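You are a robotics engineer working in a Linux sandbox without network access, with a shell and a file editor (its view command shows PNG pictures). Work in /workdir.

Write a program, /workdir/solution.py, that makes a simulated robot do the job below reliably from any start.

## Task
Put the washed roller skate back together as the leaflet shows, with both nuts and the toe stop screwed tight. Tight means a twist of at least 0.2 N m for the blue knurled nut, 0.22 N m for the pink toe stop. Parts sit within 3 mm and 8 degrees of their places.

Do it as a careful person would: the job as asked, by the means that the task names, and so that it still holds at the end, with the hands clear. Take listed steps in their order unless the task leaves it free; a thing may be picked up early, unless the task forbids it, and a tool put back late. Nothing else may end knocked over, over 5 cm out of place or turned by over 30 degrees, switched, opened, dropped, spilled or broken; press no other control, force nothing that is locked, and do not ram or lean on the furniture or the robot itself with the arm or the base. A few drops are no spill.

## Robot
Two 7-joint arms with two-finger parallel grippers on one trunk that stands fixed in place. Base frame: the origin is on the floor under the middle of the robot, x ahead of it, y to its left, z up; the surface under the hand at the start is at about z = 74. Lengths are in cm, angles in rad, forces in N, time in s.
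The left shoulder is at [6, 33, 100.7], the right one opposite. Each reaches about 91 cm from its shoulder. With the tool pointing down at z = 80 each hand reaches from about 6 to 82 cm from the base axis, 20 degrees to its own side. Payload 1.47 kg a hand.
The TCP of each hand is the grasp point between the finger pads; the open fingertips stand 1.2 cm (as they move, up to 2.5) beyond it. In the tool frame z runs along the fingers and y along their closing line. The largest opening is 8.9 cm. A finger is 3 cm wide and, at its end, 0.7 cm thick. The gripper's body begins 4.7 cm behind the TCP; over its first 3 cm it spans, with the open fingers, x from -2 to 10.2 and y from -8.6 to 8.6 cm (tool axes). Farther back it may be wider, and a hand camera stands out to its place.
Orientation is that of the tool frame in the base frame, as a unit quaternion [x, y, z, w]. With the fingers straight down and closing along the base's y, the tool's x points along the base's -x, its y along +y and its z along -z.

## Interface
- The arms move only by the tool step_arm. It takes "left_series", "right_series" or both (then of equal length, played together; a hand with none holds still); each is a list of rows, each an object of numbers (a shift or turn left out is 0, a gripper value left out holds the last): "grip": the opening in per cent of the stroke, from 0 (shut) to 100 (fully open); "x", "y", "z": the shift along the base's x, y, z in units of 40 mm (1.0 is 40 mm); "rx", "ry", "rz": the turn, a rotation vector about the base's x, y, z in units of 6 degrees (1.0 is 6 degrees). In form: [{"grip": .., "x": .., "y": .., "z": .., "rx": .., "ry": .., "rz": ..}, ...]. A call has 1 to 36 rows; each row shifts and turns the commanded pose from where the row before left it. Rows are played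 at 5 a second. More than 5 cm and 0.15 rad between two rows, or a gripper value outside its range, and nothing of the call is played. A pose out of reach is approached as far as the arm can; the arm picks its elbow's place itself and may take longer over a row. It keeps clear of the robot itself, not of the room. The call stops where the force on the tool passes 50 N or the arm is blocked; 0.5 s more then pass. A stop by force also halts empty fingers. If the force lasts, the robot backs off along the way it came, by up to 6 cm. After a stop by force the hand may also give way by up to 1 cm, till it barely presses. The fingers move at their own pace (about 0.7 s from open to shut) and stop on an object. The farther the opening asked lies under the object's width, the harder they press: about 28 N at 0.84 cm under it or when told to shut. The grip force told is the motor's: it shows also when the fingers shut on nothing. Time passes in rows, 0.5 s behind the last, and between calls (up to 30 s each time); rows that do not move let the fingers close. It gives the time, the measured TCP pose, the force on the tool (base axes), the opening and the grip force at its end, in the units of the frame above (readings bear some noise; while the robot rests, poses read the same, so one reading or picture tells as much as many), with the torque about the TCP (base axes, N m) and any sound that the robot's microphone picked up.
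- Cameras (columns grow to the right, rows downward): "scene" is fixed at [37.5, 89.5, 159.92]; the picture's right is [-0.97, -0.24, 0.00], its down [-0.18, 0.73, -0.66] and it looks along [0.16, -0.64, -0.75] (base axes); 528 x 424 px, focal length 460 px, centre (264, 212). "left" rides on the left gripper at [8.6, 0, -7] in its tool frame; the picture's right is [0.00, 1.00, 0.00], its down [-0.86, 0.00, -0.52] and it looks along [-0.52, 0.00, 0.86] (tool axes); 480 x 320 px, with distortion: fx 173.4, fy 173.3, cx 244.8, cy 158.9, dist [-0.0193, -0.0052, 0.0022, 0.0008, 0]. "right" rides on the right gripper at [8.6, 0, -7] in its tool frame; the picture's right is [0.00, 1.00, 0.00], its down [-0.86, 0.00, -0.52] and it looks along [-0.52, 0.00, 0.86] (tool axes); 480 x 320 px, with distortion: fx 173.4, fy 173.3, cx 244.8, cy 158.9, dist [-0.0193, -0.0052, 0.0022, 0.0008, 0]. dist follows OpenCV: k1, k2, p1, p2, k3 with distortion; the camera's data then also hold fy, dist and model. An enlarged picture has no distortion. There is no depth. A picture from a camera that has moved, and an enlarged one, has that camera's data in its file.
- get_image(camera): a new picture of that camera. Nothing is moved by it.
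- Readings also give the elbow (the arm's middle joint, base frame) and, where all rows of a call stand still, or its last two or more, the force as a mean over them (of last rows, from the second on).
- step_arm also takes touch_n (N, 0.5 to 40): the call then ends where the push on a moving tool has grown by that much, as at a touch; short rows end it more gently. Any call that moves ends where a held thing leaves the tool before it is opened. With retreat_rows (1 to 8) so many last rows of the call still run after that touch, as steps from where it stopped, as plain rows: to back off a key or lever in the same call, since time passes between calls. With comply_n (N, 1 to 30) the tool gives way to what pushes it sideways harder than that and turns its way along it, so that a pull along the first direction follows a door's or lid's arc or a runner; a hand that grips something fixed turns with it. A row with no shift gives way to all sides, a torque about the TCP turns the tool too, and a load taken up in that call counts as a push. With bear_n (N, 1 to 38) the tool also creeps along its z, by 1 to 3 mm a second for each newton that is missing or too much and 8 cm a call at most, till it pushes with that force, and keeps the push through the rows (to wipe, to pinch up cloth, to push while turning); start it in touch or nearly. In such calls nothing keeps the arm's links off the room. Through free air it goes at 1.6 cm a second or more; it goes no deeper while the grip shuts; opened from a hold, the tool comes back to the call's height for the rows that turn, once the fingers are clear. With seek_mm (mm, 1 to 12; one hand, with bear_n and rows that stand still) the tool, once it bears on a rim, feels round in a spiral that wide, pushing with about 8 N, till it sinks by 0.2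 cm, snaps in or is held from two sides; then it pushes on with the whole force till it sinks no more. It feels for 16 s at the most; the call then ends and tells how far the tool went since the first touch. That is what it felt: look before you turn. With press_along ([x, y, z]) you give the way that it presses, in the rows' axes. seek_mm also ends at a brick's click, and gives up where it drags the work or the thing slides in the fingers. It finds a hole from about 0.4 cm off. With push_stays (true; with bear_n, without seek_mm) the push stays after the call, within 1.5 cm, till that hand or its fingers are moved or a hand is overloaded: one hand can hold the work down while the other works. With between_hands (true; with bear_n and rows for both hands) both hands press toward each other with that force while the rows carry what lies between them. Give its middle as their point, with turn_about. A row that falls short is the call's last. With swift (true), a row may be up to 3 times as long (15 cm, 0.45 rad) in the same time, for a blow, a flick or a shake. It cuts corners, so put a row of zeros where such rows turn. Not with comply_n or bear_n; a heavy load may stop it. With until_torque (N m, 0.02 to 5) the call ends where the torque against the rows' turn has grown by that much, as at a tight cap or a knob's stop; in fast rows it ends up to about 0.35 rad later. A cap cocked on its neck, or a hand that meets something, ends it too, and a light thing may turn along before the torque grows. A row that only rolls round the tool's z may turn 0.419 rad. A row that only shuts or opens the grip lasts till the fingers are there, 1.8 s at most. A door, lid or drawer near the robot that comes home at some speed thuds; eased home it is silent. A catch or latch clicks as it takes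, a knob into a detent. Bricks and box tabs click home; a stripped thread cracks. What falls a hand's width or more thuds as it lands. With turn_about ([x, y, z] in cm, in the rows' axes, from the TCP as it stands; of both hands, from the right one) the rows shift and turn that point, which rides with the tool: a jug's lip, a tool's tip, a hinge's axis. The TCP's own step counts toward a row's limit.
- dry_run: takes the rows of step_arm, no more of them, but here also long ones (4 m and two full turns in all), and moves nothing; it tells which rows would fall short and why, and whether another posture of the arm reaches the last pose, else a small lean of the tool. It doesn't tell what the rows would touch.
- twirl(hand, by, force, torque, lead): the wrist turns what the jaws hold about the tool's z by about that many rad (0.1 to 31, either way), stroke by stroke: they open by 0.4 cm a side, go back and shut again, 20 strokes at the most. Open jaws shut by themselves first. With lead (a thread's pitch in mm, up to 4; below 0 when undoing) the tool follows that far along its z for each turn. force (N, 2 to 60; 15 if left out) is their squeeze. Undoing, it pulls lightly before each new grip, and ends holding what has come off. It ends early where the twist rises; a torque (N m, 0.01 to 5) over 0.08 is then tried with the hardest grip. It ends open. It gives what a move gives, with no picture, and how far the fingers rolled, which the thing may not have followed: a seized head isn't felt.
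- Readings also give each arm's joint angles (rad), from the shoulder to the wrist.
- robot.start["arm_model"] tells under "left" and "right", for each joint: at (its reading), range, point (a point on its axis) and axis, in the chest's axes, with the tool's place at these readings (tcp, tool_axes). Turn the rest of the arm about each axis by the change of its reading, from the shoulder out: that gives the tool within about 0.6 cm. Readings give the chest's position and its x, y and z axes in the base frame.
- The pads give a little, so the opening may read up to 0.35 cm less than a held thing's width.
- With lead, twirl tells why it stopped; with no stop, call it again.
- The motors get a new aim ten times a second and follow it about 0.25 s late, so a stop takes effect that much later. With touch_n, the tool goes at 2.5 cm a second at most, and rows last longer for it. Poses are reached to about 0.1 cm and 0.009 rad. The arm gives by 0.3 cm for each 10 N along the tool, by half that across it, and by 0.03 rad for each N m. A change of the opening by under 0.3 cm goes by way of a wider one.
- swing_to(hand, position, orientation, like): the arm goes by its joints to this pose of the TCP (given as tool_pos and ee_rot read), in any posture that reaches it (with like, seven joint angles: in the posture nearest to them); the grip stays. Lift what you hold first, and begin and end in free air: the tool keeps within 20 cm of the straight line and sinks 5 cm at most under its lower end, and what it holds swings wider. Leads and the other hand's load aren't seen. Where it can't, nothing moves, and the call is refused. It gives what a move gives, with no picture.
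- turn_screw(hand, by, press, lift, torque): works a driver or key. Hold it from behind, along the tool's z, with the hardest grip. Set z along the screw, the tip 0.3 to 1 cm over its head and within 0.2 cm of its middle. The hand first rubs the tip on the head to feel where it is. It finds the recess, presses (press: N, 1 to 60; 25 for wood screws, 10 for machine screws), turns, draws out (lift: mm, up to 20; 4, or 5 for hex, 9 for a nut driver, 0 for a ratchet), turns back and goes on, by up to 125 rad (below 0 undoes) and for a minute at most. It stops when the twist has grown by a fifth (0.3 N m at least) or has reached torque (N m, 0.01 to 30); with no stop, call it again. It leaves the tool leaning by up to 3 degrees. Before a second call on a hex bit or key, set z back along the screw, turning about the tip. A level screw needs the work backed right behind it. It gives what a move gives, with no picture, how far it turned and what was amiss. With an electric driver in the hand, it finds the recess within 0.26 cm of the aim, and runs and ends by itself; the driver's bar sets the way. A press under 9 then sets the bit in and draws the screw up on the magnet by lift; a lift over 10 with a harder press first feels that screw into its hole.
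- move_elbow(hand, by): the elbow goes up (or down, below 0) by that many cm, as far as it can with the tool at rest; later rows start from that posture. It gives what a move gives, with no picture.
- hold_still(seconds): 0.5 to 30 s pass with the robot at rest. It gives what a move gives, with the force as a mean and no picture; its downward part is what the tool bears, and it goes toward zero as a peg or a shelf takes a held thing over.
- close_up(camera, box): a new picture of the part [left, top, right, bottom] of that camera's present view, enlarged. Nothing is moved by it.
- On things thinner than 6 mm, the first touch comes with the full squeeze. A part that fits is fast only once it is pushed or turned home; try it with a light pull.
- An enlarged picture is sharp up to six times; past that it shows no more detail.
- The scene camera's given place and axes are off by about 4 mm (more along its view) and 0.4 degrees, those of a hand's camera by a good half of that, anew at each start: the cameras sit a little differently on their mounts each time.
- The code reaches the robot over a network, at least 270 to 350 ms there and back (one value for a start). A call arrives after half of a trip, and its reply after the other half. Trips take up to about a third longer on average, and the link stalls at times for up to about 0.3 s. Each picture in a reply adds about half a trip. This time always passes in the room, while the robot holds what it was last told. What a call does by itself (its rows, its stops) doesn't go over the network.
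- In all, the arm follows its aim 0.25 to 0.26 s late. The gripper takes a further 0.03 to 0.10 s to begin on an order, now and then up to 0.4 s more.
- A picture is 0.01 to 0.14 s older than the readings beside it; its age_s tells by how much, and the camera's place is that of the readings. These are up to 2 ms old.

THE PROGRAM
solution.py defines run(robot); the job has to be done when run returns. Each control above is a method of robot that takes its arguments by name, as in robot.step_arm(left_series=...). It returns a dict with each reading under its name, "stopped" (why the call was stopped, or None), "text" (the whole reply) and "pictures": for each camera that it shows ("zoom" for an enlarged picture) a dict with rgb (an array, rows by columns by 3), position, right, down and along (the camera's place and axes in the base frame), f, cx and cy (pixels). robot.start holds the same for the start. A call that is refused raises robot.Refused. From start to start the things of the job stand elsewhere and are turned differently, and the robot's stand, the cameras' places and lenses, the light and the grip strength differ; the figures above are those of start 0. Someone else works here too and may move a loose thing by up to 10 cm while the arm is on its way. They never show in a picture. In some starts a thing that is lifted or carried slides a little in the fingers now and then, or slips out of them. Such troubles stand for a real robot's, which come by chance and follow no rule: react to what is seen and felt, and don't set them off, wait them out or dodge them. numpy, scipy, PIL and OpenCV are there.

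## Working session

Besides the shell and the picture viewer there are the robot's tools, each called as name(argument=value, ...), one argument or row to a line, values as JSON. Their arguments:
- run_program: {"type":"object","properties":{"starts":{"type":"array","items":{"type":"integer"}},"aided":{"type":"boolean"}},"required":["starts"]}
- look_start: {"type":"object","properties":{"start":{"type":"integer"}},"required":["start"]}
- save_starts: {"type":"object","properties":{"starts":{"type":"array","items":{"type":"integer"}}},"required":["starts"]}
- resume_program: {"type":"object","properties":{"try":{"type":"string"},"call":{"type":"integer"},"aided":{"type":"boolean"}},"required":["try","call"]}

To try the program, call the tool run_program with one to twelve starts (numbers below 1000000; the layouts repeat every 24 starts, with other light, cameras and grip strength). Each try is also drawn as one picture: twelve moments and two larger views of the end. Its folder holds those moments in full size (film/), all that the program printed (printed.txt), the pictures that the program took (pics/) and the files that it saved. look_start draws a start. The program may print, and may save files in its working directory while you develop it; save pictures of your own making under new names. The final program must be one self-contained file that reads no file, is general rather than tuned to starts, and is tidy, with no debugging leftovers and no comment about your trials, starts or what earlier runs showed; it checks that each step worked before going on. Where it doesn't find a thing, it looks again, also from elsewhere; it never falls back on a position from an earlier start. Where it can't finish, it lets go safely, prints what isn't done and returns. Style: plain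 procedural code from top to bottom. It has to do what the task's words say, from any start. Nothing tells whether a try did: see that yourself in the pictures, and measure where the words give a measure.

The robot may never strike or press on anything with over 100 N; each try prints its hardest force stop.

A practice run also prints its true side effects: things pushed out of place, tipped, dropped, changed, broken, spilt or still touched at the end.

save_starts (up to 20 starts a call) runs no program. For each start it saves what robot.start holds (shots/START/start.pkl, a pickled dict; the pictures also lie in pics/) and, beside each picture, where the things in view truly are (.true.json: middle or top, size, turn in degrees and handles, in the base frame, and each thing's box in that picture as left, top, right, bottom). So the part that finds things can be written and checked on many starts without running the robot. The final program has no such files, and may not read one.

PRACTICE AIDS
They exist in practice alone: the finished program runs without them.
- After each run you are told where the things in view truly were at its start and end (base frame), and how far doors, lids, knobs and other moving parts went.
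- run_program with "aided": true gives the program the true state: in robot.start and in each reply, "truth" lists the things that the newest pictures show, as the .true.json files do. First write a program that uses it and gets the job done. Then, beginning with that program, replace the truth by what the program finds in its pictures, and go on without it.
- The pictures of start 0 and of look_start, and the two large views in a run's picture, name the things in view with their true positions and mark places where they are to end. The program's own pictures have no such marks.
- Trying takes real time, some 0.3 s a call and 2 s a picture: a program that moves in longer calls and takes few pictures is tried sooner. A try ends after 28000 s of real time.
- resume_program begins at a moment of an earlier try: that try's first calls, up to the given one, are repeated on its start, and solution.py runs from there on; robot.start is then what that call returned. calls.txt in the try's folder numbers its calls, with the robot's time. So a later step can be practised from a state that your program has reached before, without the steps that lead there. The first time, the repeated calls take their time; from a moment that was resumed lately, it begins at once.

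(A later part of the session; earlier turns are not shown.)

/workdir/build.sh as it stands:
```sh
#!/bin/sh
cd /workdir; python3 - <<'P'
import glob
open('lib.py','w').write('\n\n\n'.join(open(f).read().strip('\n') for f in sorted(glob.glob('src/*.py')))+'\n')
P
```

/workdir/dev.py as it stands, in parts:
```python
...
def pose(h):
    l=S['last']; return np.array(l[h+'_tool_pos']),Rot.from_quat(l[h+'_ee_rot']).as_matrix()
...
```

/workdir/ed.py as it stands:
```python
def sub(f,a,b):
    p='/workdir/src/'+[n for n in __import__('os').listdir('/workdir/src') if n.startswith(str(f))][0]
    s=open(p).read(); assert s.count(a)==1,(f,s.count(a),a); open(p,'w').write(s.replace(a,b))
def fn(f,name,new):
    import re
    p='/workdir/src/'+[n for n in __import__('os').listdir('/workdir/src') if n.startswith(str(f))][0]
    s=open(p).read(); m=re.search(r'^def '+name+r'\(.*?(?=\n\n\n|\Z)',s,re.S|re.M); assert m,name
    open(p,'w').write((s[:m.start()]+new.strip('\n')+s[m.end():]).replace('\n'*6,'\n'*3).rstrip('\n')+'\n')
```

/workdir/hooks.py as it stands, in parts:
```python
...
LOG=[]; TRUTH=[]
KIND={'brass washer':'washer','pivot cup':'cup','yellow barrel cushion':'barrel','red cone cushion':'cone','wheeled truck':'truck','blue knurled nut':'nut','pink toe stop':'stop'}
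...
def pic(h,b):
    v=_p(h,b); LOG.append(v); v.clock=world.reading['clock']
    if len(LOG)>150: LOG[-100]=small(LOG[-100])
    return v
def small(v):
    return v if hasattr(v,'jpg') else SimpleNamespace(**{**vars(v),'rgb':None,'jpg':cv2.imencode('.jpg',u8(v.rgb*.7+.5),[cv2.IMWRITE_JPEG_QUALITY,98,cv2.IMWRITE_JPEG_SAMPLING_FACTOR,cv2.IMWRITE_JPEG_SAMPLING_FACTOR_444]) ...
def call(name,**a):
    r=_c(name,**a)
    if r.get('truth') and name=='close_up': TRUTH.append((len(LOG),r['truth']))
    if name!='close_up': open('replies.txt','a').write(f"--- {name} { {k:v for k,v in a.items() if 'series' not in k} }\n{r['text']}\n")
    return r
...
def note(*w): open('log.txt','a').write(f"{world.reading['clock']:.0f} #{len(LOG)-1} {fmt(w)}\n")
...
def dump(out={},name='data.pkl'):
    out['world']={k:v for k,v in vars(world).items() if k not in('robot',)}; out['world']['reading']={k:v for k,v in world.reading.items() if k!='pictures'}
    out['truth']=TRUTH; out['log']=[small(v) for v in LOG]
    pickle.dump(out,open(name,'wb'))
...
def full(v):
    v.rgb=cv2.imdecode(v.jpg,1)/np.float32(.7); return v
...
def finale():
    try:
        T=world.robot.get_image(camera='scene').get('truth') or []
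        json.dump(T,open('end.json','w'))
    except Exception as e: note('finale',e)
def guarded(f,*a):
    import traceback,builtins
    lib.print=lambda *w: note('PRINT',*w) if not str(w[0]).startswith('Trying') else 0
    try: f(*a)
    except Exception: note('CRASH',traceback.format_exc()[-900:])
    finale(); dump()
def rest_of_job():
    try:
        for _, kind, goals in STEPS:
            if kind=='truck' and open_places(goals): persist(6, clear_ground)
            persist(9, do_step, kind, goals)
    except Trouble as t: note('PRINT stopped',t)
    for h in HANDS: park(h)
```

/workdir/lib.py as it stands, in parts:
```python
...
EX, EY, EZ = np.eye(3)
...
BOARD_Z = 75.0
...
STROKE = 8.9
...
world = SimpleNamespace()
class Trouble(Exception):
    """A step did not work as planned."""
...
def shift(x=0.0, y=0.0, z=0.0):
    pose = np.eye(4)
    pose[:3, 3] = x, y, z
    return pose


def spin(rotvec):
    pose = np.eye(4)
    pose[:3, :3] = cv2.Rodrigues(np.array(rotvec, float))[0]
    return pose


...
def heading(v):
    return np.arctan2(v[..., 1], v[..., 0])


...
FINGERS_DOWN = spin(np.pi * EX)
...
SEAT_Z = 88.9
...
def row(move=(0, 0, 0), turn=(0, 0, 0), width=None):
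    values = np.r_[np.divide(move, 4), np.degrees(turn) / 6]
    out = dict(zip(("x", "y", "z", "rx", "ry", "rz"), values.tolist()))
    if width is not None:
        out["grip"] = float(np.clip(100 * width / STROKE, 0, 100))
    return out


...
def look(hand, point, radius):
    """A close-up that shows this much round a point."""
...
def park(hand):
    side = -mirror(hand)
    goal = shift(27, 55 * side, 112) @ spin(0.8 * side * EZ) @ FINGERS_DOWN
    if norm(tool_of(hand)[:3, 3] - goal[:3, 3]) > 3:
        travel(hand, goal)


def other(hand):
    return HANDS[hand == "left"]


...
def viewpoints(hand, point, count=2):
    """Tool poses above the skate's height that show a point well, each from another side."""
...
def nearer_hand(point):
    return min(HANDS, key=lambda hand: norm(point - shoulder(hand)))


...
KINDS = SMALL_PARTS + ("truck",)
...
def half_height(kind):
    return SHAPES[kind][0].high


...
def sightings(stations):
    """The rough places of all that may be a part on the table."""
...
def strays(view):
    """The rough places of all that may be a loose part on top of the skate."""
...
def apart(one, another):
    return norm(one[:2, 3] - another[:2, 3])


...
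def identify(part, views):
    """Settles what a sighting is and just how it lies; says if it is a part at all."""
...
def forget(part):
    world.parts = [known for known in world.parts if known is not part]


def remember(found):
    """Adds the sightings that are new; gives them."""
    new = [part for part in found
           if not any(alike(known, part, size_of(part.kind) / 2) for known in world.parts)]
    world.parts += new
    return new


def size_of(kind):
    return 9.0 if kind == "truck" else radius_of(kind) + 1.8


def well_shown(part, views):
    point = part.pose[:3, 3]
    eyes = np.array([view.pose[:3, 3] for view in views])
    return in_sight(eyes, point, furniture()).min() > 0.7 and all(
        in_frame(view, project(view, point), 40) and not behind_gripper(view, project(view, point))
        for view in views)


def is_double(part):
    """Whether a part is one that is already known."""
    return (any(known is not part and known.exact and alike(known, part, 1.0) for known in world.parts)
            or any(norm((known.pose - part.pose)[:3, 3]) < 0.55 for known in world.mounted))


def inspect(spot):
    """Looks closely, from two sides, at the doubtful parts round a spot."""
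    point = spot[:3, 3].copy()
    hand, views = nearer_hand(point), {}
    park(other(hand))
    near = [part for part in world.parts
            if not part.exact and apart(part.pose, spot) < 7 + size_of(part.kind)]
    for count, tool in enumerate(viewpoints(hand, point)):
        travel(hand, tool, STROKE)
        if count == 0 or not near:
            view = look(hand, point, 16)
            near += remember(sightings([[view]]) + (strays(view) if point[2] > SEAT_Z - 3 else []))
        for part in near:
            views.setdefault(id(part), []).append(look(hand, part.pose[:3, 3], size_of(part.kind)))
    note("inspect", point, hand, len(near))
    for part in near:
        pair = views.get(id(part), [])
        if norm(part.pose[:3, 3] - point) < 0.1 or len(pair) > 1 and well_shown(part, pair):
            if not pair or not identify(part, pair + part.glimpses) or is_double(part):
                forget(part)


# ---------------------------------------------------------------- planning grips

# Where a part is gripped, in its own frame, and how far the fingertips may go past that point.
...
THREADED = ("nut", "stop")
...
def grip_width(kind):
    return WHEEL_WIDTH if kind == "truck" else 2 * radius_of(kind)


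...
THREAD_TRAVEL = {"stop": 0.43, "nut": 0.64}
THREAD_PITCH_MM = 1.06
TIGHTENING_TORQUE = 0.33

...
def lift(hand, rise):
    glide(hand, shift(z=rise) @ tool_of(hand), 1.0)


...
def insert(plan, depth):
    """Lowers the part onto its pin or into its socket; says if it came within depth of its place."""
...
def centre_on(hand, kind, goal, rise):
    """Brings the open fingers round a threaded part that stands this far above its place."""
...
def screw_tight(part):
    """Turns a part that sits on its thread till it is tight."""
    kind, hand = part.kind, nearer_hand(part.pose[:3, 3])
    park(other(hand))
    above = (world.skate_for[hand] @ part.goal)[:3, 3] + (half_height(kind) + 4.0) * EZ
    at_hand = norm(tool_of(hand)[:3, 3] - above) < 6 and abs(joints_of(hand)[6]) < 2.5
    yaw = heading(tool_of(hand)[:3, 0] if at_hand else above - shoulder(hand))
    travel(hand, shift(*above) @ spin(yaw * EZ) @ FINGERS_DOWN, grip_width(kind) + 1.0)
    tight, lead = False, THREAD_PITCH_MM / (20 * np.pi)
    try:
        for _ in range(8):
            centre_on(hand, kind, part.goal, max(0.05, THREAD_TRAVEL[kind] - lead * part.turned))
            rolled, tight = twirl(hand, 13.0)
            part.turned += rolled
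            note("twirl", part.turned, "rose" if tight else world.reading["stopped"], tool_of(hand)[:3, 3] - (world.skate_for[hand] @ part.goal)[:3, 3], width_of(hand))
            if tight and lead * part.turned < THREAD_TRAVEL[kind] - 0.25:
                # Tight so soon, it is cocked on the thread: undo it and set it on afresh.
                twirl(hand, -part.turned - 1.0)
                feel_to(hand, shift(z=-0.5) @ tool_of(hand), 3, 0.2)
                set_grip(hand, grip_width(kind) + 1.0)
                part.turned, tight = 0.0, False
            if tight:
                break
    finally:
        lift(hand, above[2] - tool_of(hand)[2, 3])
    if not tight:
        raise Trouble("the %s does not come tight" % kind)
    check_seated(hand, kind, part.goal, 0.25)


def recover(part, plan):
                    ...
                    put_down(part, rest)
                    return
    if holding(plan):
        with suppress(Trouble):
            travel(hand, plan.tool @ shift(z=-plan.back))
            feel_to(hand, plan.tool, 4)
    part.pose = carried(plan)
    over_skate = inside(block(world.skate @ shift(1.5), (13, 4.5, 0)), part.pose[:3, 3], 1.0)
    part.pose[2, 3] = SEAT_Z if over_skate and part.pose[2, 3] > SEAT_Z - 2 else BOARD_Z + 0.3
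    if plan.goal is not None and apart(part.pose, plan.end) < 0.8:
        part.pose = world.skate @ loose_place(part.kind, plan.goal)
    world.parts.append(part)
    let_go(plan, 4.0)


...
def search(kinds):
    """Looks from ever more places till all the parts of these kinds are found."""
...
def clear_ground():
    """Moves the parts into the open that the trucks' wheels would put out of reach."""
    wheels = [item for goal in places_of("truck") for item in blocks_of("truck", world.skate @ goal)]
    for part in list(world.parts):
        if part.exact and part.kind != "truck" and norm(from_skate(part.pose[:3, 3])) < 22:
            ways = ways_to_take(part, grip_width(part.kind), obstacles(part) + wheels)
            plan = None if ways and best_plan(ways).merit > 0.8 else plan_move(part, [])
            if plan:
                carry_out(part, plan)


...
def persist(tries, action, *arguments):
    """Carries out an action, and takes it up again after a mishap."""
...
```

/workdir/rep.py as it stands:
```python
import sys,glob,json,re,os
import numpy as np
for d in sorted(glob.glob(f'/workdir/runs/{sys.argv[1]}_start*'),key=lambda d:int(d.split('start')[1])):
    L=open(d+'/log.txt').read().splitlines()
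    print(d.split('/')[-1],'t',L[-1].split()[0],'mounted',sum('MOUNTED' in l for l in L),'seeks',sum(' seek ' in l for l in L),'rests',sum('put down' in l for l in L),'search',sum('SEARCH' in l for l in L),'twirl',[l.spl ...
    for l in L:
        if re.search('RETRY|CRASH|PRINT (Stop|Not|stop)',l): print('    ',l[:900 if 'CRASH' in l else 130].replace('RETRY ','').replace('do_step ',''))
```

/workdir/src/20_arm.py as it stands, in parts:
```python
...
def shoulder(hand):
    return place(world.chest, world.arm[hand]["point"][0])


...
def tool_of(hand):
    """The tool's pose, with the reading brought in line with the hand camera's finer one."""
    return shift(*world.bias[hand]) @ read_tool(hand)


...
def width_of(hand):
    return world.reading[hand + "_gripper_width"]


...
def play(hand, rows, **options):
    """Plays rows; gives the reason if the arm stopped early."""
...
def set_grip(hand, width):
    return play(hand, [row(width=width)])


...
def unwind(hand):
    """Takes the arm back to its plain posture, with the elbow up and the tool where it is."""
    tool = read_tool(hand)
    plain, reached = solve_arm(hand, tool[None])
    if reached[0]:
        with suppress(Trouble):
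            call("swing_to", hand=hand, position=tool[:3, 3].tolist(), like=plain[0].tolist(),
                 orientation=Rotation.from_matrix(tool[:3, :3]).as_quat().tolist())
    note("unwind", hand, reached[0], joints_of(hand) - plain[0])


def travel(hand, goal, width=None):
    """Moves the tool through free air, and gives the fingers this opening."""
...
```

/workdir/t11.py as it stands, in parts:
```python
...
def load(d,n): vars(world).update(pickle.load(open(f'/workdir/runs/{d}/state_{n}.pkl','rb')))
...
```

```bash
cd /workdir && python3 rep.py 018
```

```text
018_start3 t 2182 mounted 16 seeks 2 rests 2 search 7 twirl ['25.29', '58.85', '37.80']
     438 #117 the arm stopped in row 16 (left hand): the held thing left the tool; the commanded pose is now the measured
     913 #169 the barrel is not between the fingers
     979 #178 the arm stopped in row 14 (left hand): the held thing left the tool; the commanded pose is now the measured
     1193 #207 the truck is not between the fingers
     1388 #248 the arm has no clear way
018_start4 t 1690 mounted 16 seeks 1 rests 0 search 0 twirl ['25.19', '37.93', '37.94']
018_start7 t 2039 mounted 11 seeks 0 rests 0 search 56 twirl ['25.38']
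     818 #160 clear_ground the cone is not seen where it was
     962 #179 no hand can get at the cone
     975 #182 no hand can get at the cone
     987 #185 no hand can get at the cone
     1043 #195 no hand can get at the cone
     1068 #198 no hand can get at the cone
     1307 #241 no hand can get at the cone
     1551 #285 no hand can get at the cone
     1796 #328 no hand can get at the cone
     2039 #372 no hand can get at the cone
     2039 #372 PRINT Stopped because no hand can get at the cone
     2039 #372 PRINT Not done: red cushions, upper washers, nuts
018_start9 t 1753 mounted 16 seeks 5 rests 1 search 0 twirl ['25.10', '38.55', '41.63']
018_start10 t 1681 mounted 16 seeks 8 rests 0 search 0 twirl ['25.29', '42.47', '38.55']
018_start11 t 1588 mounted 16 seeks 4 rests 0 search 0 twirl ['25.39', '38.21', '37.93']
018_start12 t 637 mounted 4 seeks 1 rests 0 search 0 twirl ['25.29']
018_start13 t 773 mounted 6 seeks 4 rests 0 search 0 twirl ['25.48']
018_start14 t 1679 mounted 16 seeks 7 rests 0 search 0 twirl ['25.27', '38.12', '38.17']
     1199 #210 the arm fell short of its goal
018_start15 t 1743 mounted 16 seeks 2 rests 1 search 0 twirl ['25.17', '41.66', '38.29']
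     440 #117 the stop is not seen where it was
018_start16 t 1612 mounted 16 seeks 4 rests 0 search 0 twirl ['24.56', '38.17', '38.08']
018_start21 t 2267 mounted 16 seeks 6 rests 2 search 1 twirl ['25.10', '58.47', '59.53']
     1070 #174 the truck is not between the fingers
     1386 #214 the cone is not seen where it was
```

```bash
cd /workdir; for s in 12 13; do echo "== $s"; ls runs/018_start$s | head -30 | tr '\n' ' '; echo; tail -5 runs/018_start$s/printed.txt 2>/dev/null| cut -c1-300; tail -4 runs/018_start$s/log.txt | cut -c1-200; tail -3 runs/018_start$s/calls.txt 2>/dev/null | cut -c1-200; done; free -m; df -h /workdir | tail -1; dmesg 2>/dev/null | tail -5; cat /sys/fs/cgroup/memory.max /sys/fs/cgroup/memory.events /sys/fs/cgroup/memory.peak 2>/dev/null
```

```text
== 12
calls.txt film film.png log.txt pics printed.txt replies.txt solution.py state_195.pkl state_217.pkl state_235.pkl state_255.pkl state_285.pkl 
618 #144 MOUNTED stop
618 #144 == call 285 cup
618 #144 PLAN cup [50.57 15.67 74.95] 0 left 20 [-.26 -.00 2.62] 1.38 1.30 3.50 4.75 [58.03 13.45 89] 0
637 #144 unwind left True [-.01 .00 .01 -.00 -.00 .00 .00]
288 634.9 s step_arm
289 637.0 s swing_to
290 639.6 s step_arm
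== 13
log.txt pics printed.txt replies.txt solution.py state_178.pkl state_198.pkl state_221.pkl state_244.pkl state_281.pkl state_312.pkl state_336.pkl 
768 #151 down True [-.00 -.01 .11]
773 #152 shows cup [.02 .00 .00] [.00 .00 -.00] 0.75 0.98
773 #152 MOUNTED cup
773 #152 == call 336 barrel
               total        used        free      shared  buff/cache   available
Mem:            3984         314        3723          13         141        3670
Swap:              0           0           0
/dev/vda        252G  5.2G   77G   7% /
```

```bash
cd /workdir && awk '$1>=790 && $1<=1070' runs/018_start7/log.txt | grep -v -E "in hand|line up" | cut -c1-170 | head -60
```

```text
792 #160 hover [.05 -.02] 0.00
818 #160 TROUBLE the cone is not seen where it was
818 #160 RETRY clear_ground the cone is not seen where it was
818 #160 == call 345 truck
862 #165 inspect [76.05 -1.68 74.55] right 2
862 #165   identify cone 9.00 [76.24 -1.74 76.27] 0 0.00 0.00
862 #165   identify cone 0.32 [72.67 4.77 74.55] 0 0.70 0.66
862 #165 PLAN truck [76.32 11.03 77.1] 20 left -25 [.00 5.33 3.33] 2.92 1.30 3.50 5.45 [63.06 12.27 92.56] 0
875 #165 unwind right True [.03 -.00 -.02 .00 -.01 -.00 .01]
883 #165 unwind left True [-.01 -.00 .01 .01 -.01 -.00 .00]
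888 #166 hover [-.03 .01] 0.69
891 #167 hover [-.02 .02] 0.71
896 #168 gripped [.06 -.07 -.03] 3.03 28.10
916 #171 down True [.04 .00 .20]
920 #172 shows truck [.06 -.10 .10] [1.4 -1 .50] 0.72 0.43
920 #172 MOUNTED truck
920 #172 == call 376 truck
920 #172 PLAN truck [64.35 48.49 77.08] 20 left 0 [.00 5.33 3.33] 2.92 1.30 3.50 6.31 [63.06 -2.57 92.56] 0
929 #173 hover [-.07 -.08] 0.73
932 #174 hover [-.01 -.03] 0.70
938 #175 gripped [.02 -.00 .07] 3.00 27.60
958 #178 down True [.03 -.03 .18]
962 #179 shows truck [.10 .08 .09] [-1.8 .90 .60] 0.73 0.47
962 #179 MOUNTED truck
962 #179 == call 394 cone
962 #179 RETRY do_step no hand can get at the cone
962 #179 == call 394 cone
975 #182 inspect [72.67 4.77 74.55] left 1
975 #182   identify cone 0.32 [72.76 4.83 74.55] 0 0.92 0.72
975 #182 RETRY do_step no hand can get at the cone
975 #182 == call 400 cone
987 #185 inspect [72.76 4.83 74.55] left 1
987 #185   identify cone 0.32 [72.75 4.79 74.55] 0 0.93 0.73
987 #185 RETRY do_step no hand can get at the cone
987 #185 == call 405 cone
999 #188 inspect [72.75 4.79 74.55] left 1
999 #188   identify cone 0.32 [72.78 4.8 74.55] 0 0.92 0.73
999 #188 PLAN cone [53.84 -43.84 74.55] 0 right 0 [-.90 -.00 2.19] 2.48 1.30 3.50 4.78 [62.99 -.30 91.68] 0
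1013 #189 hover [-.02 -.03] 0.92
1016 #190 hover [.01 .01] 0.92
1021 #191 gripped [.03 -.01 -.05] 2.43 27.70
1039 #194 down False [.01 .09 -.09]
1043 #195 shows cone [.02 .12 .00] [.00 .00 .00] 0.76 0.75
1043 #195 MOUNTED cone
1043 #195 == call 429 cone
1043 #195 RETRY do_step no hand can get at the cone
1043 #195 == call 429 cone
1060 #195 unwind left True [-.01 .00 .01 -.00 -.00 .01 .00]
1068 #198 inspect [72.78 4.8 74.55] left 1
1068 #198   identify cone 0.32 [72.76 4.79 74.55] 0 0.87 0.69
1068 #198 RETRY do_step no hand can get at the cone
1068 #198 == call 437 cone
```

```bash
cd /workdir
awk '$1>=1150 && $1<=1480' runs/018_start3/log.txt | grep -v -E "in hand|line up|unwind|== call" | cut -c1-165 | head -50; echo; awk '$1>=1160 && $1<=1260' runs/018_start14/log.txt | grep -v -E "in hand|line up|== call" | cut -c1-165; echo;  grep -E "twirl|down|seek|centre" runs/018_start21/log.txt | tail -28 | cut -c1-120
```

```text
1170 #204 inspect [41.97 8.24 74.57] left 1
1170 #204   identify cone 9.00 [42 8.22 74.55] 0 0.84 0.73
1170 #204 PLAN truck [61.18 39.34 77.07] 19 left -30 [.00 5.33 3.33] 2.92 1.30 3.50 5.57 [57.96 32.15 92.56] 0
1178 #205 hover [-.10 -.03] 0.63
1182 #206 hover [-.00 .00] 0.63
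1187 #207 gripped [-.07 -.03 -.02] 3.00 22.30
1190 #207 TROUBLE the truck is not between the fingers
1193 #207 RETRY do_step the truck is not between the fingers
1208 #210 inspect [60.94 40.1 75.3] left 1
1208 #210   identify truck 9.00 [61.49 39.74 72.93] 103 0.17 0.29
1208 #210 SEARCH truck 38 -3
1227 #214 SEARCH truck 42 -45
1240 #218 SEARCH truck 74 -38
1249 #222 SEARCH truck 70 3
1272 #226 SEARCH truck 74 45
1280 #230 SEARCH truck 42 50
1305 #237 inspect [62.4 38 77.5] left 1
1305 #237   identify truck 1.00 [62.22 37.93 77.07] 19 0.68 0.53
1305 #237 PLAN truck [62.22 37.93 77.07] 19 left -30 [.00 5.33 3.33] 2.92 1.30 3.50 5.58 [57.96 32.15 92.56] 0
1318 #238 hover [-.07 -.03] 0.60
1321 #239 hover [-.02 .00] 0.59
1327 #240 gripped [-.01 .06 -.00] 3.01 21.80
1344 #243 down True [.02 .11 .20]
1348 #244 shows truck [-.04 -.08 .15] [1.8 -1.1 .30] 0.72 0.44
1348 #244 MOUNTED truck
1348 #244 PLAN truck [72.52 27.41 77.12] 20 left -15 [.00 5.33 3.33] 2.92 1.30 3.50 6.09 [58 17.31 92.56] 0
1356 #245 hover [-.06 -.00] 0.68
1360 #246 hover [-.02 -.01] 0.70
1365 #247 gripped [.03 -.05 .00] 3.01 21.90
1367 #248 route left 32 -2.28 -0.28 0.24
1367 #248 TROUBLE the arm has no clear way
1371 #248 route left 32 -2.32 -0.36 0.21
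1384 #248 put down True [-.03 .01 .54]
1388 #248 RETRY do_step the arm has no clear way
1418 #251 inspect [31.99 -20.03 77.71] right 1
1418 #251   identify truck 9.00 [31.91 -19.79 77.1] 20 0.70 0.44
1418 #251 PLAN truck [31.91 -19.79 77.1] 20 left 0 [-.00 -5.33 3.33] 2.92 1.30 3.50 6.31 [58 17.31 92.56] 0
1438 #252 hover [-.05 .02] 0.69
1442 #253 hover [-.00 .01] 0.65
1447 #254 gripped [-.00 -.01 -.02] 3.01 21.90
1466 #257 down True [-.10 -.02 .17]
1469 #258 shows truck [-.00 .22 .12] [-3.8 -1 -.20] 0.80 0.40
1469 #258 MOUNTED truck
1469 #258 PLAN cone [40.36 22.1 74.55] 0 left 0 [.90 -.00 2.19] 2.48 1.30 3.50 4.77 [58 19.63 91.68] 0

1173 #209 down True [-.11 .01 .38]
1176 #210 shows washer [-.02 -.07 .00] [.00 .00 .00] 0.78 0.53
1176 #210 MOUNTED washer
1176 #210 PLAN nut [37.79 7.48 75.25] 91 right 30 [-.68 -.00 2.68] 2.48 1.30 3.50 3.04 [58.01 24.85 93.58] 0
1185 #210 unwind left True [.03 .00 -.02 .00 -.01 .00 .01]
1197 #210 unwind right True [-.03 -.00 .04 -.00 -.01 .01 -.00]
1199 #210 TROUBLE the arm fell short of its goal
1199 #210 RETRY do_step the arm fell short of its goal
1207 #210 unwind right True [.03 .00 -.02 .00 -.01 -.00 .01]
1216 #210 unwind left True [-.01 -.00 .00 .00 .01 .00 -.01]
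1228 #212 unwind left True [.03 -.00 -.03 .00 -.02 .01 .01]
1230 #213 inspect [37.79 7.48 75.25] left 1
1230 #213   identify nut 9.00 [37.71 7.43 75.25] 89 0.80 0.81
1230 #213 PLAN nut [37.71 7.43 75.25] 89 left 30 [-.98 -.00 2.28] 2.48 1.30 3.50 2.58 [58.01 24.95 93.58] 0
1238 #213 unwind left True [-.02 .00 .02 .00 .01 -.02 -.01]
1241 #214 hover [.08 -.03] 0.91
1244 #215 hover [.00 -.00] 0.86
1249 #216 gripped [.03 .06 -.06] 2.38 28.00

1716 #251 twirl 13.00 None [-.03 .02 3.23] 3.72
1716 #252 centre [.02 -.04 -.14]
1719 #253 centre [-.02 .05 -.00]
1771 #253 twirl 26.01 None [-.02 .03 2.83] 3.61
1771 #254 centre [-.02 -.05 .01]
1833 #254 twirl 39.01 None [.03 -.01 2.51] 3.64
1833 #255 centre [-.01 -.01 .15]
1836 #256 centre [.01 .00 -.06]
1894 #256 twirl 52.01 None [-.02 .03 2.78] 3.69
1894 #257 centre [.04 -.02 -.07]
1941 #257 twirl 58.47 rose [-.03 .01 2.7] 3.82
1978 #264 down True [.05 -.07 1.19]
1984 #264 seek [-.07 .14 .58] : it sank and bears ag
1986 #264 down True [-.07 .14 .57]
1994 #266 centre [.09 .00 -1.75]
1997 #267 centre [-.15 .01 .03]
2000 #268 centre [-.09 -.01 .01]
2050 #268 twirl 13.00 None [.02 -.03 3] 3.79
2050 #269 centre [.00 .03 .05]
2102 #269 twirl 26.01 None [-.05 -.05 2.74] 3.79
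2102 #270 centre [.03 .03 .10]
2104 #271 centre [.03 -.02 .06]
2156 #271 twirl 39.01 None [-.04 .00 2.38] 3.80
2156 #272 centre [.01 -.02 .25]
2159 #273 centre [.02 -.01 -.02]
2223 #273 twirl 52.01 None [.03 .03 2.69] 3.71
2223 #274 centre [-.01 -.02 .01]
2266 #274 twirl 59.53 rose [.02 .04 2.64] 3.80
```

View /workdir/runs/018_start7/film.png

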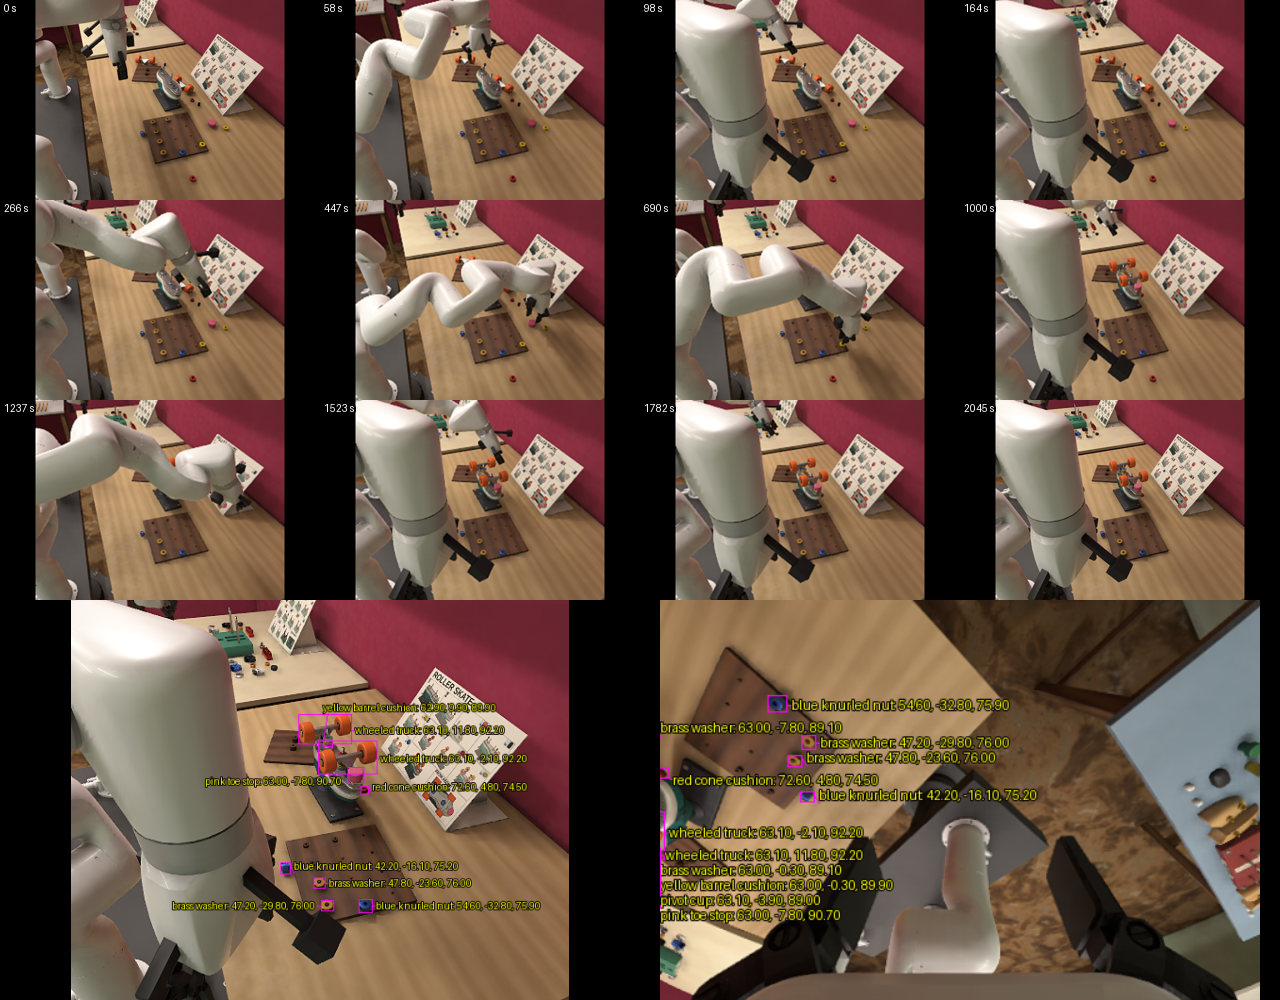

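```bash
cd /workdir && python3 - <<'E'
import re
t=open('runs/018_start21/replies.txt').read().split('--- ')
tw=[x for x in t if x.startswith('twirl')]
print(tw[-1][:1800])
for x in tw[-10:]:
    print([l[:230] for l in x.splitlines() if re.search('rolled|sound|heard|left_wrist|left_contact|stroke|twist',l)])
E
grep -h -E "twirl" runs/018_start{3,9,10,15}/log.txt | awk '{printf "%s%s ", $4, ($5=="rose"?"*\n":"")}'; cat runs/018_start21/end.json | python3 -c "
import json,sys
for t in json.load(sys.stdin):
    if 'nut' in t['name'] or 'stop' in t['name']: print(t)"
```

```text
twirl {'hand': 'left', 'by': 13.0, 'force': 25, 'torque': 0.33, 'lead': 1.06}
clock: 2265.6
left_tool_pos: [58.02, 19.98, 96.11]
left_ee_rot: [-0.52, 0.854, -0.001, -0.002]
left_contact_force: [0.1, 0.3, -0.3]
left_mean force: [-0.01, 0.07, -0.17]
left_wrist_torque: [-0.03, 0.0, 0.01]
left_gripper_width: 3.8
left_grip_force: 0.1
left_joint angles: [-0.016, 0.236, 0.286, 1.773, -0.066, 1.145, -1.758]
left_elbow: [17.74, 31.7, 128.24]
right_tool_pos: [27.07, -55.03, 111.9]
right_ee_rot: [0.922, -0.388, 0.001, -0.002]
right_contact_force: [-0.4, -0.5, 0.0]
right_mean force: [0.07, 0.22, -0.27]
right_wrist_torque: [0.03, 0.01, -0.01]
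right_gripper_width: 3.15
right_grip_force: 0.0
right_joint angles: [-0.307, -0.611, -0.332, 2.114, -0.185, 1.611, 0.208]
right_elbow: [-6.56, -30.6, 127.65]
chest position: [0.01, 0.02, 100.72]
chest axes: [[1.0, 0.0, 0.0], [0.0, 1.0, 0.0], [0.0, 0.0, 1.0]]
fingers rolled: 7.522
strokes: 5
stopped: the twist at the wrist rose to the torque asked for

['left_contact_force: [0.0, 0.3, 0.4]', 'left_wrist_torque: [0.03, -0.01, -0.01]', 'fingers rolled: 13.003', 'strokes: 6']
['left_contact_force: [-0.7, -0.8, 0.1]', 'left_wrist_torque: [-0.03, 0.02, 0.01]', 'fingers rolled: 13.003', 'strokes: 6']
['left_contact_force: [-0.7, -0.3, 0.4]', 'left_wrist_torque: [-0.01, -0.03, 0.02]', 'fingers rolled: 13.003', 'strokes: 7']
['left_contact_force: [0.0, 0.2, 0.3]', 'left_wrist_torque: [0.01, 0.0, -0.01]', 'fingers rolled: 13.003', 'strokes: 6']
['left_contact_force: [0.3, 0.1, 0.6]', 'left_wrist_torque: [0.0, 0.03, 0.02]', 'fingers rolled: 6.458', 'strokes: 5', 'stopped: the twist at the wrist rose to the torque asked for']
['left_contact_force: [0.3, -0.3, 0.4]', 'left_wrist_torque: [0.04, -0.01, 0.0]', 'fingers rolled: 13.003', 'strokes: 5']
['left_contact_force: [-0.4, -0.6, 0.6]', 'left_wrist_torque: [0.01, -0.01, -0.01]', 'fingers rolled: 13.003', 'strokes: 5']
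['left_contact_force: [0.9, 0.0, -0.5]', 'left_wrist_torque: [0.02, -0.02, 0.02]', 'fingers rolled: 13.003', 'strokes: 5']
['left_contact_force: [-0.2, 0.6, 0.8]', 'left_wrist_torque: [0.02, -0.01, -0.03]', 'fingers rolled: 13.003', 'strokes: 6']
['left_contact_force: [0.1, 0.3, -0.3]', 'left_wrist_torque: [-0.03, 0.0, 0.01]', 'fingers rolled: 7.522', 'strokes: 5', 'stopped: the twist at the wrist rose to the torque asked for']
13.00 25.29*
 13.00 26.01 39.01 52.01 58.85*
 13.00 26.01 37.80*
 13.00 25.10*
 13.00 26.01 38.55*
 13.00 26.01 39.01 41.63*
 13.00 25.29*
 13.00 26.01 39.01 42.47*
 13.00 26.01 38.55*
 13.00 25.17*
 13.00 26.01 39.01 41.66*
 13.00 26.01 38.29*
 {'name': 'blue knurled nut', 'centre': [58.0, 19.9, 93.6], 'size': [2.5, 2.4, 1.8], 'yaw': -103.0, 'tilt': 0, 'foot_top_z': [92.7, 94.5]}
{'name': 'blue knurled nut', 'centre': [58.0, 9.7, 93.6], 'size': [2.5, 2.4, 1.8], 'yaw': -64.0, 'tilt': 0, 'foot_top_z': [92.7, 94.5]}
{'name': 'pink toe stop', 'centre': [58.0, 2.2, 90.7], 'size': [3.8, 3.6, 2.7], 'yaw': 107.0, 'tilt': 0, 'foot_top_z': [89.3, 92.0]}
```

```bash
cd /workdir && cat > t13.py <<'E'
from hooks import *
for d,rng in (('018_start21',list(range(246,258))+list(range(263,276))),):
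    D=pickle.load(open(f'runs/{d}/data.pkl','rb'))
    for n,T in D['truth']:
        if n in rng:
            print(n,[(t['centre'][1:],t['yaw'],t['tilt'],t['foot_top_z']) for t in T if 'nut' in t['name'] and t['centre'][2]>90])
print(D['log'][250].jpg.shape, full(D['log'][250]).rgb.shape)
E
python3 t13.py; awk '$1>=1630 && $1<=1716' runs/018_start21/log.txt | grep -v "in hand" | cut -c1-150
```

```text
246 [([9.7, 95.8], -35.0, 0, [94.9, 96.7])]
247 [([9.7, 95.4], -35.0, 0, [94.5, 96.3])]
248 [([9.7, 94.3], -31.0, 0, [93.4, 95.2])]
249 [([9.7, 94.3], -31.0, 0, [93.4, 95.2])]
250 [([9.7, 94.3], -31.0, 0, [93.4, 95.2])]
251 [([9.7, 94.3], -31.0, 0, [93.4, 95.2])]
252 [([9.7, 94.1], -49.0, 0, [93.2, 95.0])]
253 [([9.7, 94.1], -49.0, 0, [93.2, 95.0])]
254 [([9.7, 93.8], -74.0, 0, [92.9, 94.7])]
255 [([9.7, 93.6], -55.0, 0, [92.7, 94.5])]
256 [([9.7, 93.6], -55.0, 0, [92.7, 94.5])]
257 [([9.7, 93.6], -61.0, 0, [92.7, 94.5])]
263 [([19.9, 95.9], -72.0, 1, [95.0, 96.9]), ([9.7, 93.6], -64.0, 0, [92.7, 94.5])]
264 [([19.8, 95.4], -72.0, 1, [94.5, 96.4]), ([9.7, 93.6], -64.0, 0, [92.7, 94.5])]
265 [([19.9, 94.3], -76.0, 0, [93.4, 95.2]), ([9.7, 93.6], -64.0, 0, [92.7, 94.5])]
266 [([19.9, 94.3], -76.0, 0, [93.4, 95.2]), ([9.7, 93.6], -64.0, 0, [92.7, 94.5])]
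267 [([19.9, 94.3], -76.0, 0, [93.4, 95.2]), ([9.7, 93.6], -64.0, 0, [92.7, 94.5])]
268 [([19.9, 94.3], -76.0, 0, [93.4, 95.2]), ([9.7, 93.6], -64.0, 0, [92.7, 94.5])]
269 [([19.9, 94.1], -101.0, 0, [93.2, 95.0]), ([9.7, 93.6], -64.0, 0, [92.7, 94.5])]
270 [([19.9, 93.8], -129.0, 0, [92.9, 94.7]), ([9.7, 93.6], -64.0, 0, [92.7, 94.5])]
271 [([19.9, 93.8], -129.0, 0, [92.9, 94.7]), ([9.7, 93.6], -64.0, 0, [92.7, 94.5])]
272 [([19.9, 93.6], -93.0, 0, [92.7, 94.5]), ([9.7, 93.6], -64.0, 0, [92.7, 94.5])]
273 [([19.9, 93.6], -93.0, 0, [92.7, 94.5]), ([9.7, 93.6], -64.0, 0, [92.7, 94.5])]
274 [([19.9, 93.6], -100.0, 0, [92.7, 94.5]), ([9.7, 93.6], -64.0, 0, [92.7, 94.5])]
275 [([19.9, 93.6], -103.0, 0, [92.7, 94.5]), ([9.7, 93.6], -64.0, 0, [92.7, 94.5])]
(49882,) (320, 480, 3)
1633 #246 line up [.07 -.06 -.45] [.30 -.10 .00]
1635 #247 line up [-.02 -.05 .03] [-.10 .10 .00]
1639 #247 down True [.05 .00 .75]
1642 #248 shows nut [-.04 -.03 .00] [.00 .00 .00] 0.83 0.87
1657 #248 unwind left True [-.01 -.00 .02 .00 -.01 -.00 .00]
1659 #249 centre [.03 .02 -1.77]
1662 #250 centre [-.06 .10 .14]
1665 #251 centre [-.00 -.03 -.07]
1716 #251 twirl 13.00 None [-.03 .02 3.23] 3.72
1716 #252 centre [.02 -.04 -.14]
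```

```bash
cd /workdir && cat > slips.py <<'E'
import glob,re,sys
for f in sorted(sum([glob.glob(f'runs/{r}_start*/log.txt') for r in sys.argv[1:]],[])):
    L=open(f).read().splitlines()
    R=open(f.replace('log.txt','replies.txt')).read().split('--- ')
    for i,l in enumerate(L):
        if 'TROUBLE' in l and re.search('left the tool|not between|not seen where',l):
            plan=[x for x in L[:i] if 'PLAN' in x][-1]; kind=plan.split()[3]
            g=[x for x in L[:i] if 'gripped' in x]
            nxt=[x for x in L[i:] if 'identify '+kind in x and float(x.split()[-2])>.45][:1]
            t=float(l.split()[0]); hand='left' if ' left ' in plan else 'right'
            r=[x for x in R if 'left the tool' in x and abs(float(re.search(r'clock: (\S+)',x)[1])-t)<4]
            print(f.split('/')[1],int(t),kind,'MOVED' if 'not seen' in l else 'SLIP dt %d'%(t-float(g[-1].split()[0])),re.search(r'\[.*?\]',plan)[0],'at',r and re.search(hand+r'_tool_pos: (.*)',r[0])[1],'->',nxt and re.search(r'\[.*?\] \d+',nxt[0])[0])
E
python3 slips.py 015 016 017 018; grep -h gripped runs/01[78]_start*/log.txt | awk '{print int($NF+.5)}' | sort -n | uniq -c | tr '\n' ';'; grep -h gripped runs/018_start21/log.txt | tail -1
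```

```text
015_start1 751 cone SLIP dt 1 [73.77 13.31 74.55] at [73.8, 14.2, 79.75] -> []
017_start2 339 washer MOVED [43.28 .39 75.2] at [] -> [43.32 .47 76] 0
017_start3 1480 barrel SLIP dt 2 [53.62 6.68 74.6] at [] -> [53.74 6.5 74.6] 0
017_start6 619 barrel MOVED [62.93 -64.36 74.6] at [] -> [57.81 -71.48 74.6] 0
017_start7 954 washer SLIP dt 6 [47.83 -23.61 76] at [62.9, 0.73, 100.95] -> [62.96 -.22 92.52] 25
017_start8 706 barrel MOVED [37.01 -9.27 74.6] at [] -> [37.69 -4.06 74.6] 0
018_start15 440 stop MOVED [70.18 -19.56 75.35] at [] -> [66.44 -15.23 75.35] 0
018_start21 1066 truck SLIP dt 3 [69.31 56.02 77.07] at [65.44, 52.22, 84.49] -> [69.81 53.85 77.09] 20
018_start21 1386 cone MOVED [40.07 -3.98 74.55] at [] -> [47.36 2.6 74.55] 0
018_start3 435 washer SLIP dt 6 [41.9 -9.38 76] at [51.06, 13.27, 101.13] -> [46.15 5 74.2] 0
018_start3 909 barrel SLIP dt 2 [58.03 -25.35 75.24] at [] -> [57.71 -26.06 74.6] 0
018_start3 976 barrel SLIP dt 8 [57.71 -26.06 74.6] at [56.41, -10.22, 101.29] -> [54.95 -22.37 75.6] 0
018_start3 1190 truck SLIP dt 3 [61.18 39.34 77.07] at [] -> [62.22 37.93 77.07] 19
018_start7 818 cone MOVED [76.05 -1.68 74.55] at [] -> [72.67 4.77 74.55] 0
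     38 22;      3 23;     33 24;      1 25;     16 26;     10 27;    198 28;      7 29;1962 #261 gripped [-.02 .00 .01] 2.49 23.90
```

```bash
cd /workdir && cat > e1.py <<'E'
from ed import *
sub(70,'TIGHTENING_TORQUE = 0.33','TIGHT_TORQUE = {"stop": 0.22, "nut": 0.2}')
fn(70,'twirl','''
def twirl(hand, angle, torque):
    """Turns the part between the fingers; gives how far they rolled and if the torque was met."""
    reply = call("twirl", hand=hand, by=angle, force=25, torque=torque,
                 lead=float(np.copysign(THREAD_PITCH_MM, angle)))
    return abs(reply.get("fingers rolled", 0.0)), "rose to the torque" in (reply["stopped"] or "")
''')
sub(70,'''            centre_on(hand, kind, part.goal, max(0.05, THREAD_TRAVEL[kind] - lead * part.turned))
            rolled, tight = twirl(hand, 13.0)
''','''            to_go = THREAD_TRAVEL[kind] - lead * part.turned
            centre_on(hand, kind, part.goal, max(0.05, to_go))
            # Past the thread's end the fingers are slipping, so less is asked in reserve.
            rolled, tight = twirl(hand, 13.0, TIGHT_TORQUE[kind] + (0.1 if to_go > -0.15 else 0.06))
''')
sub(70,'twirl(hand, -part.turned - 1.0)','twirl(hand, -part.turned - 1.0, 3 * TIGHT_TORQUE[kind])')
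sub(70,'''    part.pose[2, 3] = SEAT_Z if over_skate and part.pose[2, 3] > SEAT_Z - 2 else BOARD_Z + 0.3
''','''    part.pose[2, 3] = SEAT_Z if over_skate and part.pose[2, 3] > SEAT_Z - 2 else BOARD_Z + 0.3
    part.pose[2, 3] += 2.0 * (part.kind == "truck")
''')
sub(80,'''    wheels = [item for goal''','''    search(KINDS)
    wheels = [item for goal''')
sub(90,'''                persist(6, clear_ground)
''','''                with suppress(Trouble):
                    persist(6, clear_ground)
''')
fn(50,'inspect','''
def inspect(spot):
    """Looks closely, from two sides, at the doubtful parts round a spot."""
    point = spot[:3, 3].copy()
    hand, views, fresh = nearer_hand(point), {}, []
    park(other(hand))
    near = [part for part in world.parts
            if not part.exact and apart(part.pose, spot) < 7 + size_of(part.kind)]
    for count, tool in enumerate(viewpoints(hand, point)):
        travel(hand, tool, STROKE)
        if count == 0 or not near:
            view = look(hand, point, 16)
            fresh = sightings([[view]]) + (strays(view) if point[2] > SEAT_Z - 3 else [])
            near += remember(fresh)
        for part in near:
            views.setdefault(id(part), []).append(look(hand, part.pose[:3, 3], size_of(part.kind)))
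    note("inspect", point, hand, len(near))
    for part in near:
        pair = views.get(id(part), [])
        if norm(part.pose[:3, 3] - point) < 0.1 or len(pair) > 1 and well_shown(part, pair):
            if not pair or not identify(part, pair + part.glimpses) or is_double(part):
                forget(part)
    remember([part for part in fresh if all(apart(part.pose, old.pose) > 1 for old in near)])
''')
E
python3 e1.py && ./build.sh
python3 - <<'E'
s=open('/workdir/hooks.py').read()
s=s.replace("if len(LOG)>150: LOG[-100]=small(LOG[-100])","if len(LOG)>=20: LOG[-20]=small(LOG[-20])")
s=s.replace("    finale(); dump()","    finale(); note('PEAK MB',__import__('resource').getrusage(0).ru_maxrss//1024); dump()")
s+='''
def audit():
    for part in world.mounted:
        if part.kind not in THREADED: continue
        k=part.kind; h=nearer_hand(part.pose[:3,3]); park(other(h))
        ab=(world.skate_for[h]@part.goal)[:3,3]+(half_height(k)+4)*EZ
        travel(h,shift(*ab)@spin(heading(ab-shoulder(h))*EZ)@FINGERS_DOWN,grip_width(k)+1); centre_on(h,k,part.goal,.05); set_grip(h,0); out=[]
        for i in range(12):
            look(h,part.pose[:3,3],3)
            y=[t['yaw'] for t in TRUTH[-1][1] if KIND.get(t['name'])==k and abs(t['centre'][1]-part.pose[1,3])<1]
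            out.append('%.2f/%d'%(world.reading[h+'_wrist_torque'][2],y[0] if y else 999))
            play(h,[row(turn=(0,0,.008 if i<6 else .03))])
        note('AUDIT',k,part.turned,*out); set_grip(h,grip_width(k)+1); lift(h,4)
def chaos(p,seed=0):
    import random
    _d=lib.drive; R=random.Random(seed+int(os.getcwd().__hash__())%1000)
    def drive(hand,route):
        if len(world.load[hand]) and route.clear and len(route.poses)>4 and route.poses[-1][2,3]>SEAT_Z and R.random()<(p/2 if len(world.load[hand])>3 else p):
            n=R.randrange(3,len(route.poses)+1); route.poses=route.poses[:n]; _d(hand,route)
            note('DROP',tool_of(hand)[:3,3]); set_grip(hand,width_of(hand)+.8); set_grip(hand,0)
            raise Trouble('the arm stopped: the held thing left the tool (test)')
        _d(hand,route)
    lib.drive=drive
'''
open('/workdir/hooks.py','w').write(s)
s=open('/workdir/rep.py').read()
s=s.replace("'RETRY|CRASH|PRINT (Stop|Not|stop)'","'RETRY|CRASH|AUDIT|PRINT (Stop|Not|stop)'").replace("900 if 'CRASH' in l else 130","900 if 'CRASH' in l or 'AUDIT' in l else 110").replace("'t',L[-1].split()[0]","'t',L[-1].split()[0],'MB',L[-1].split()[-1]")
open('/workdir/rep.py','w').write(s)
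E
cat > solution.py <<'E'
import sys; sys.path.insert(0,'/workdir')
import hooks, lib
def go(robot):
    lib.run(robot); hooks.audit()
def run(robot):
    hooks.guarded(go, robot)
E
python3 -c "import solution"
```

```text
(no output)
```

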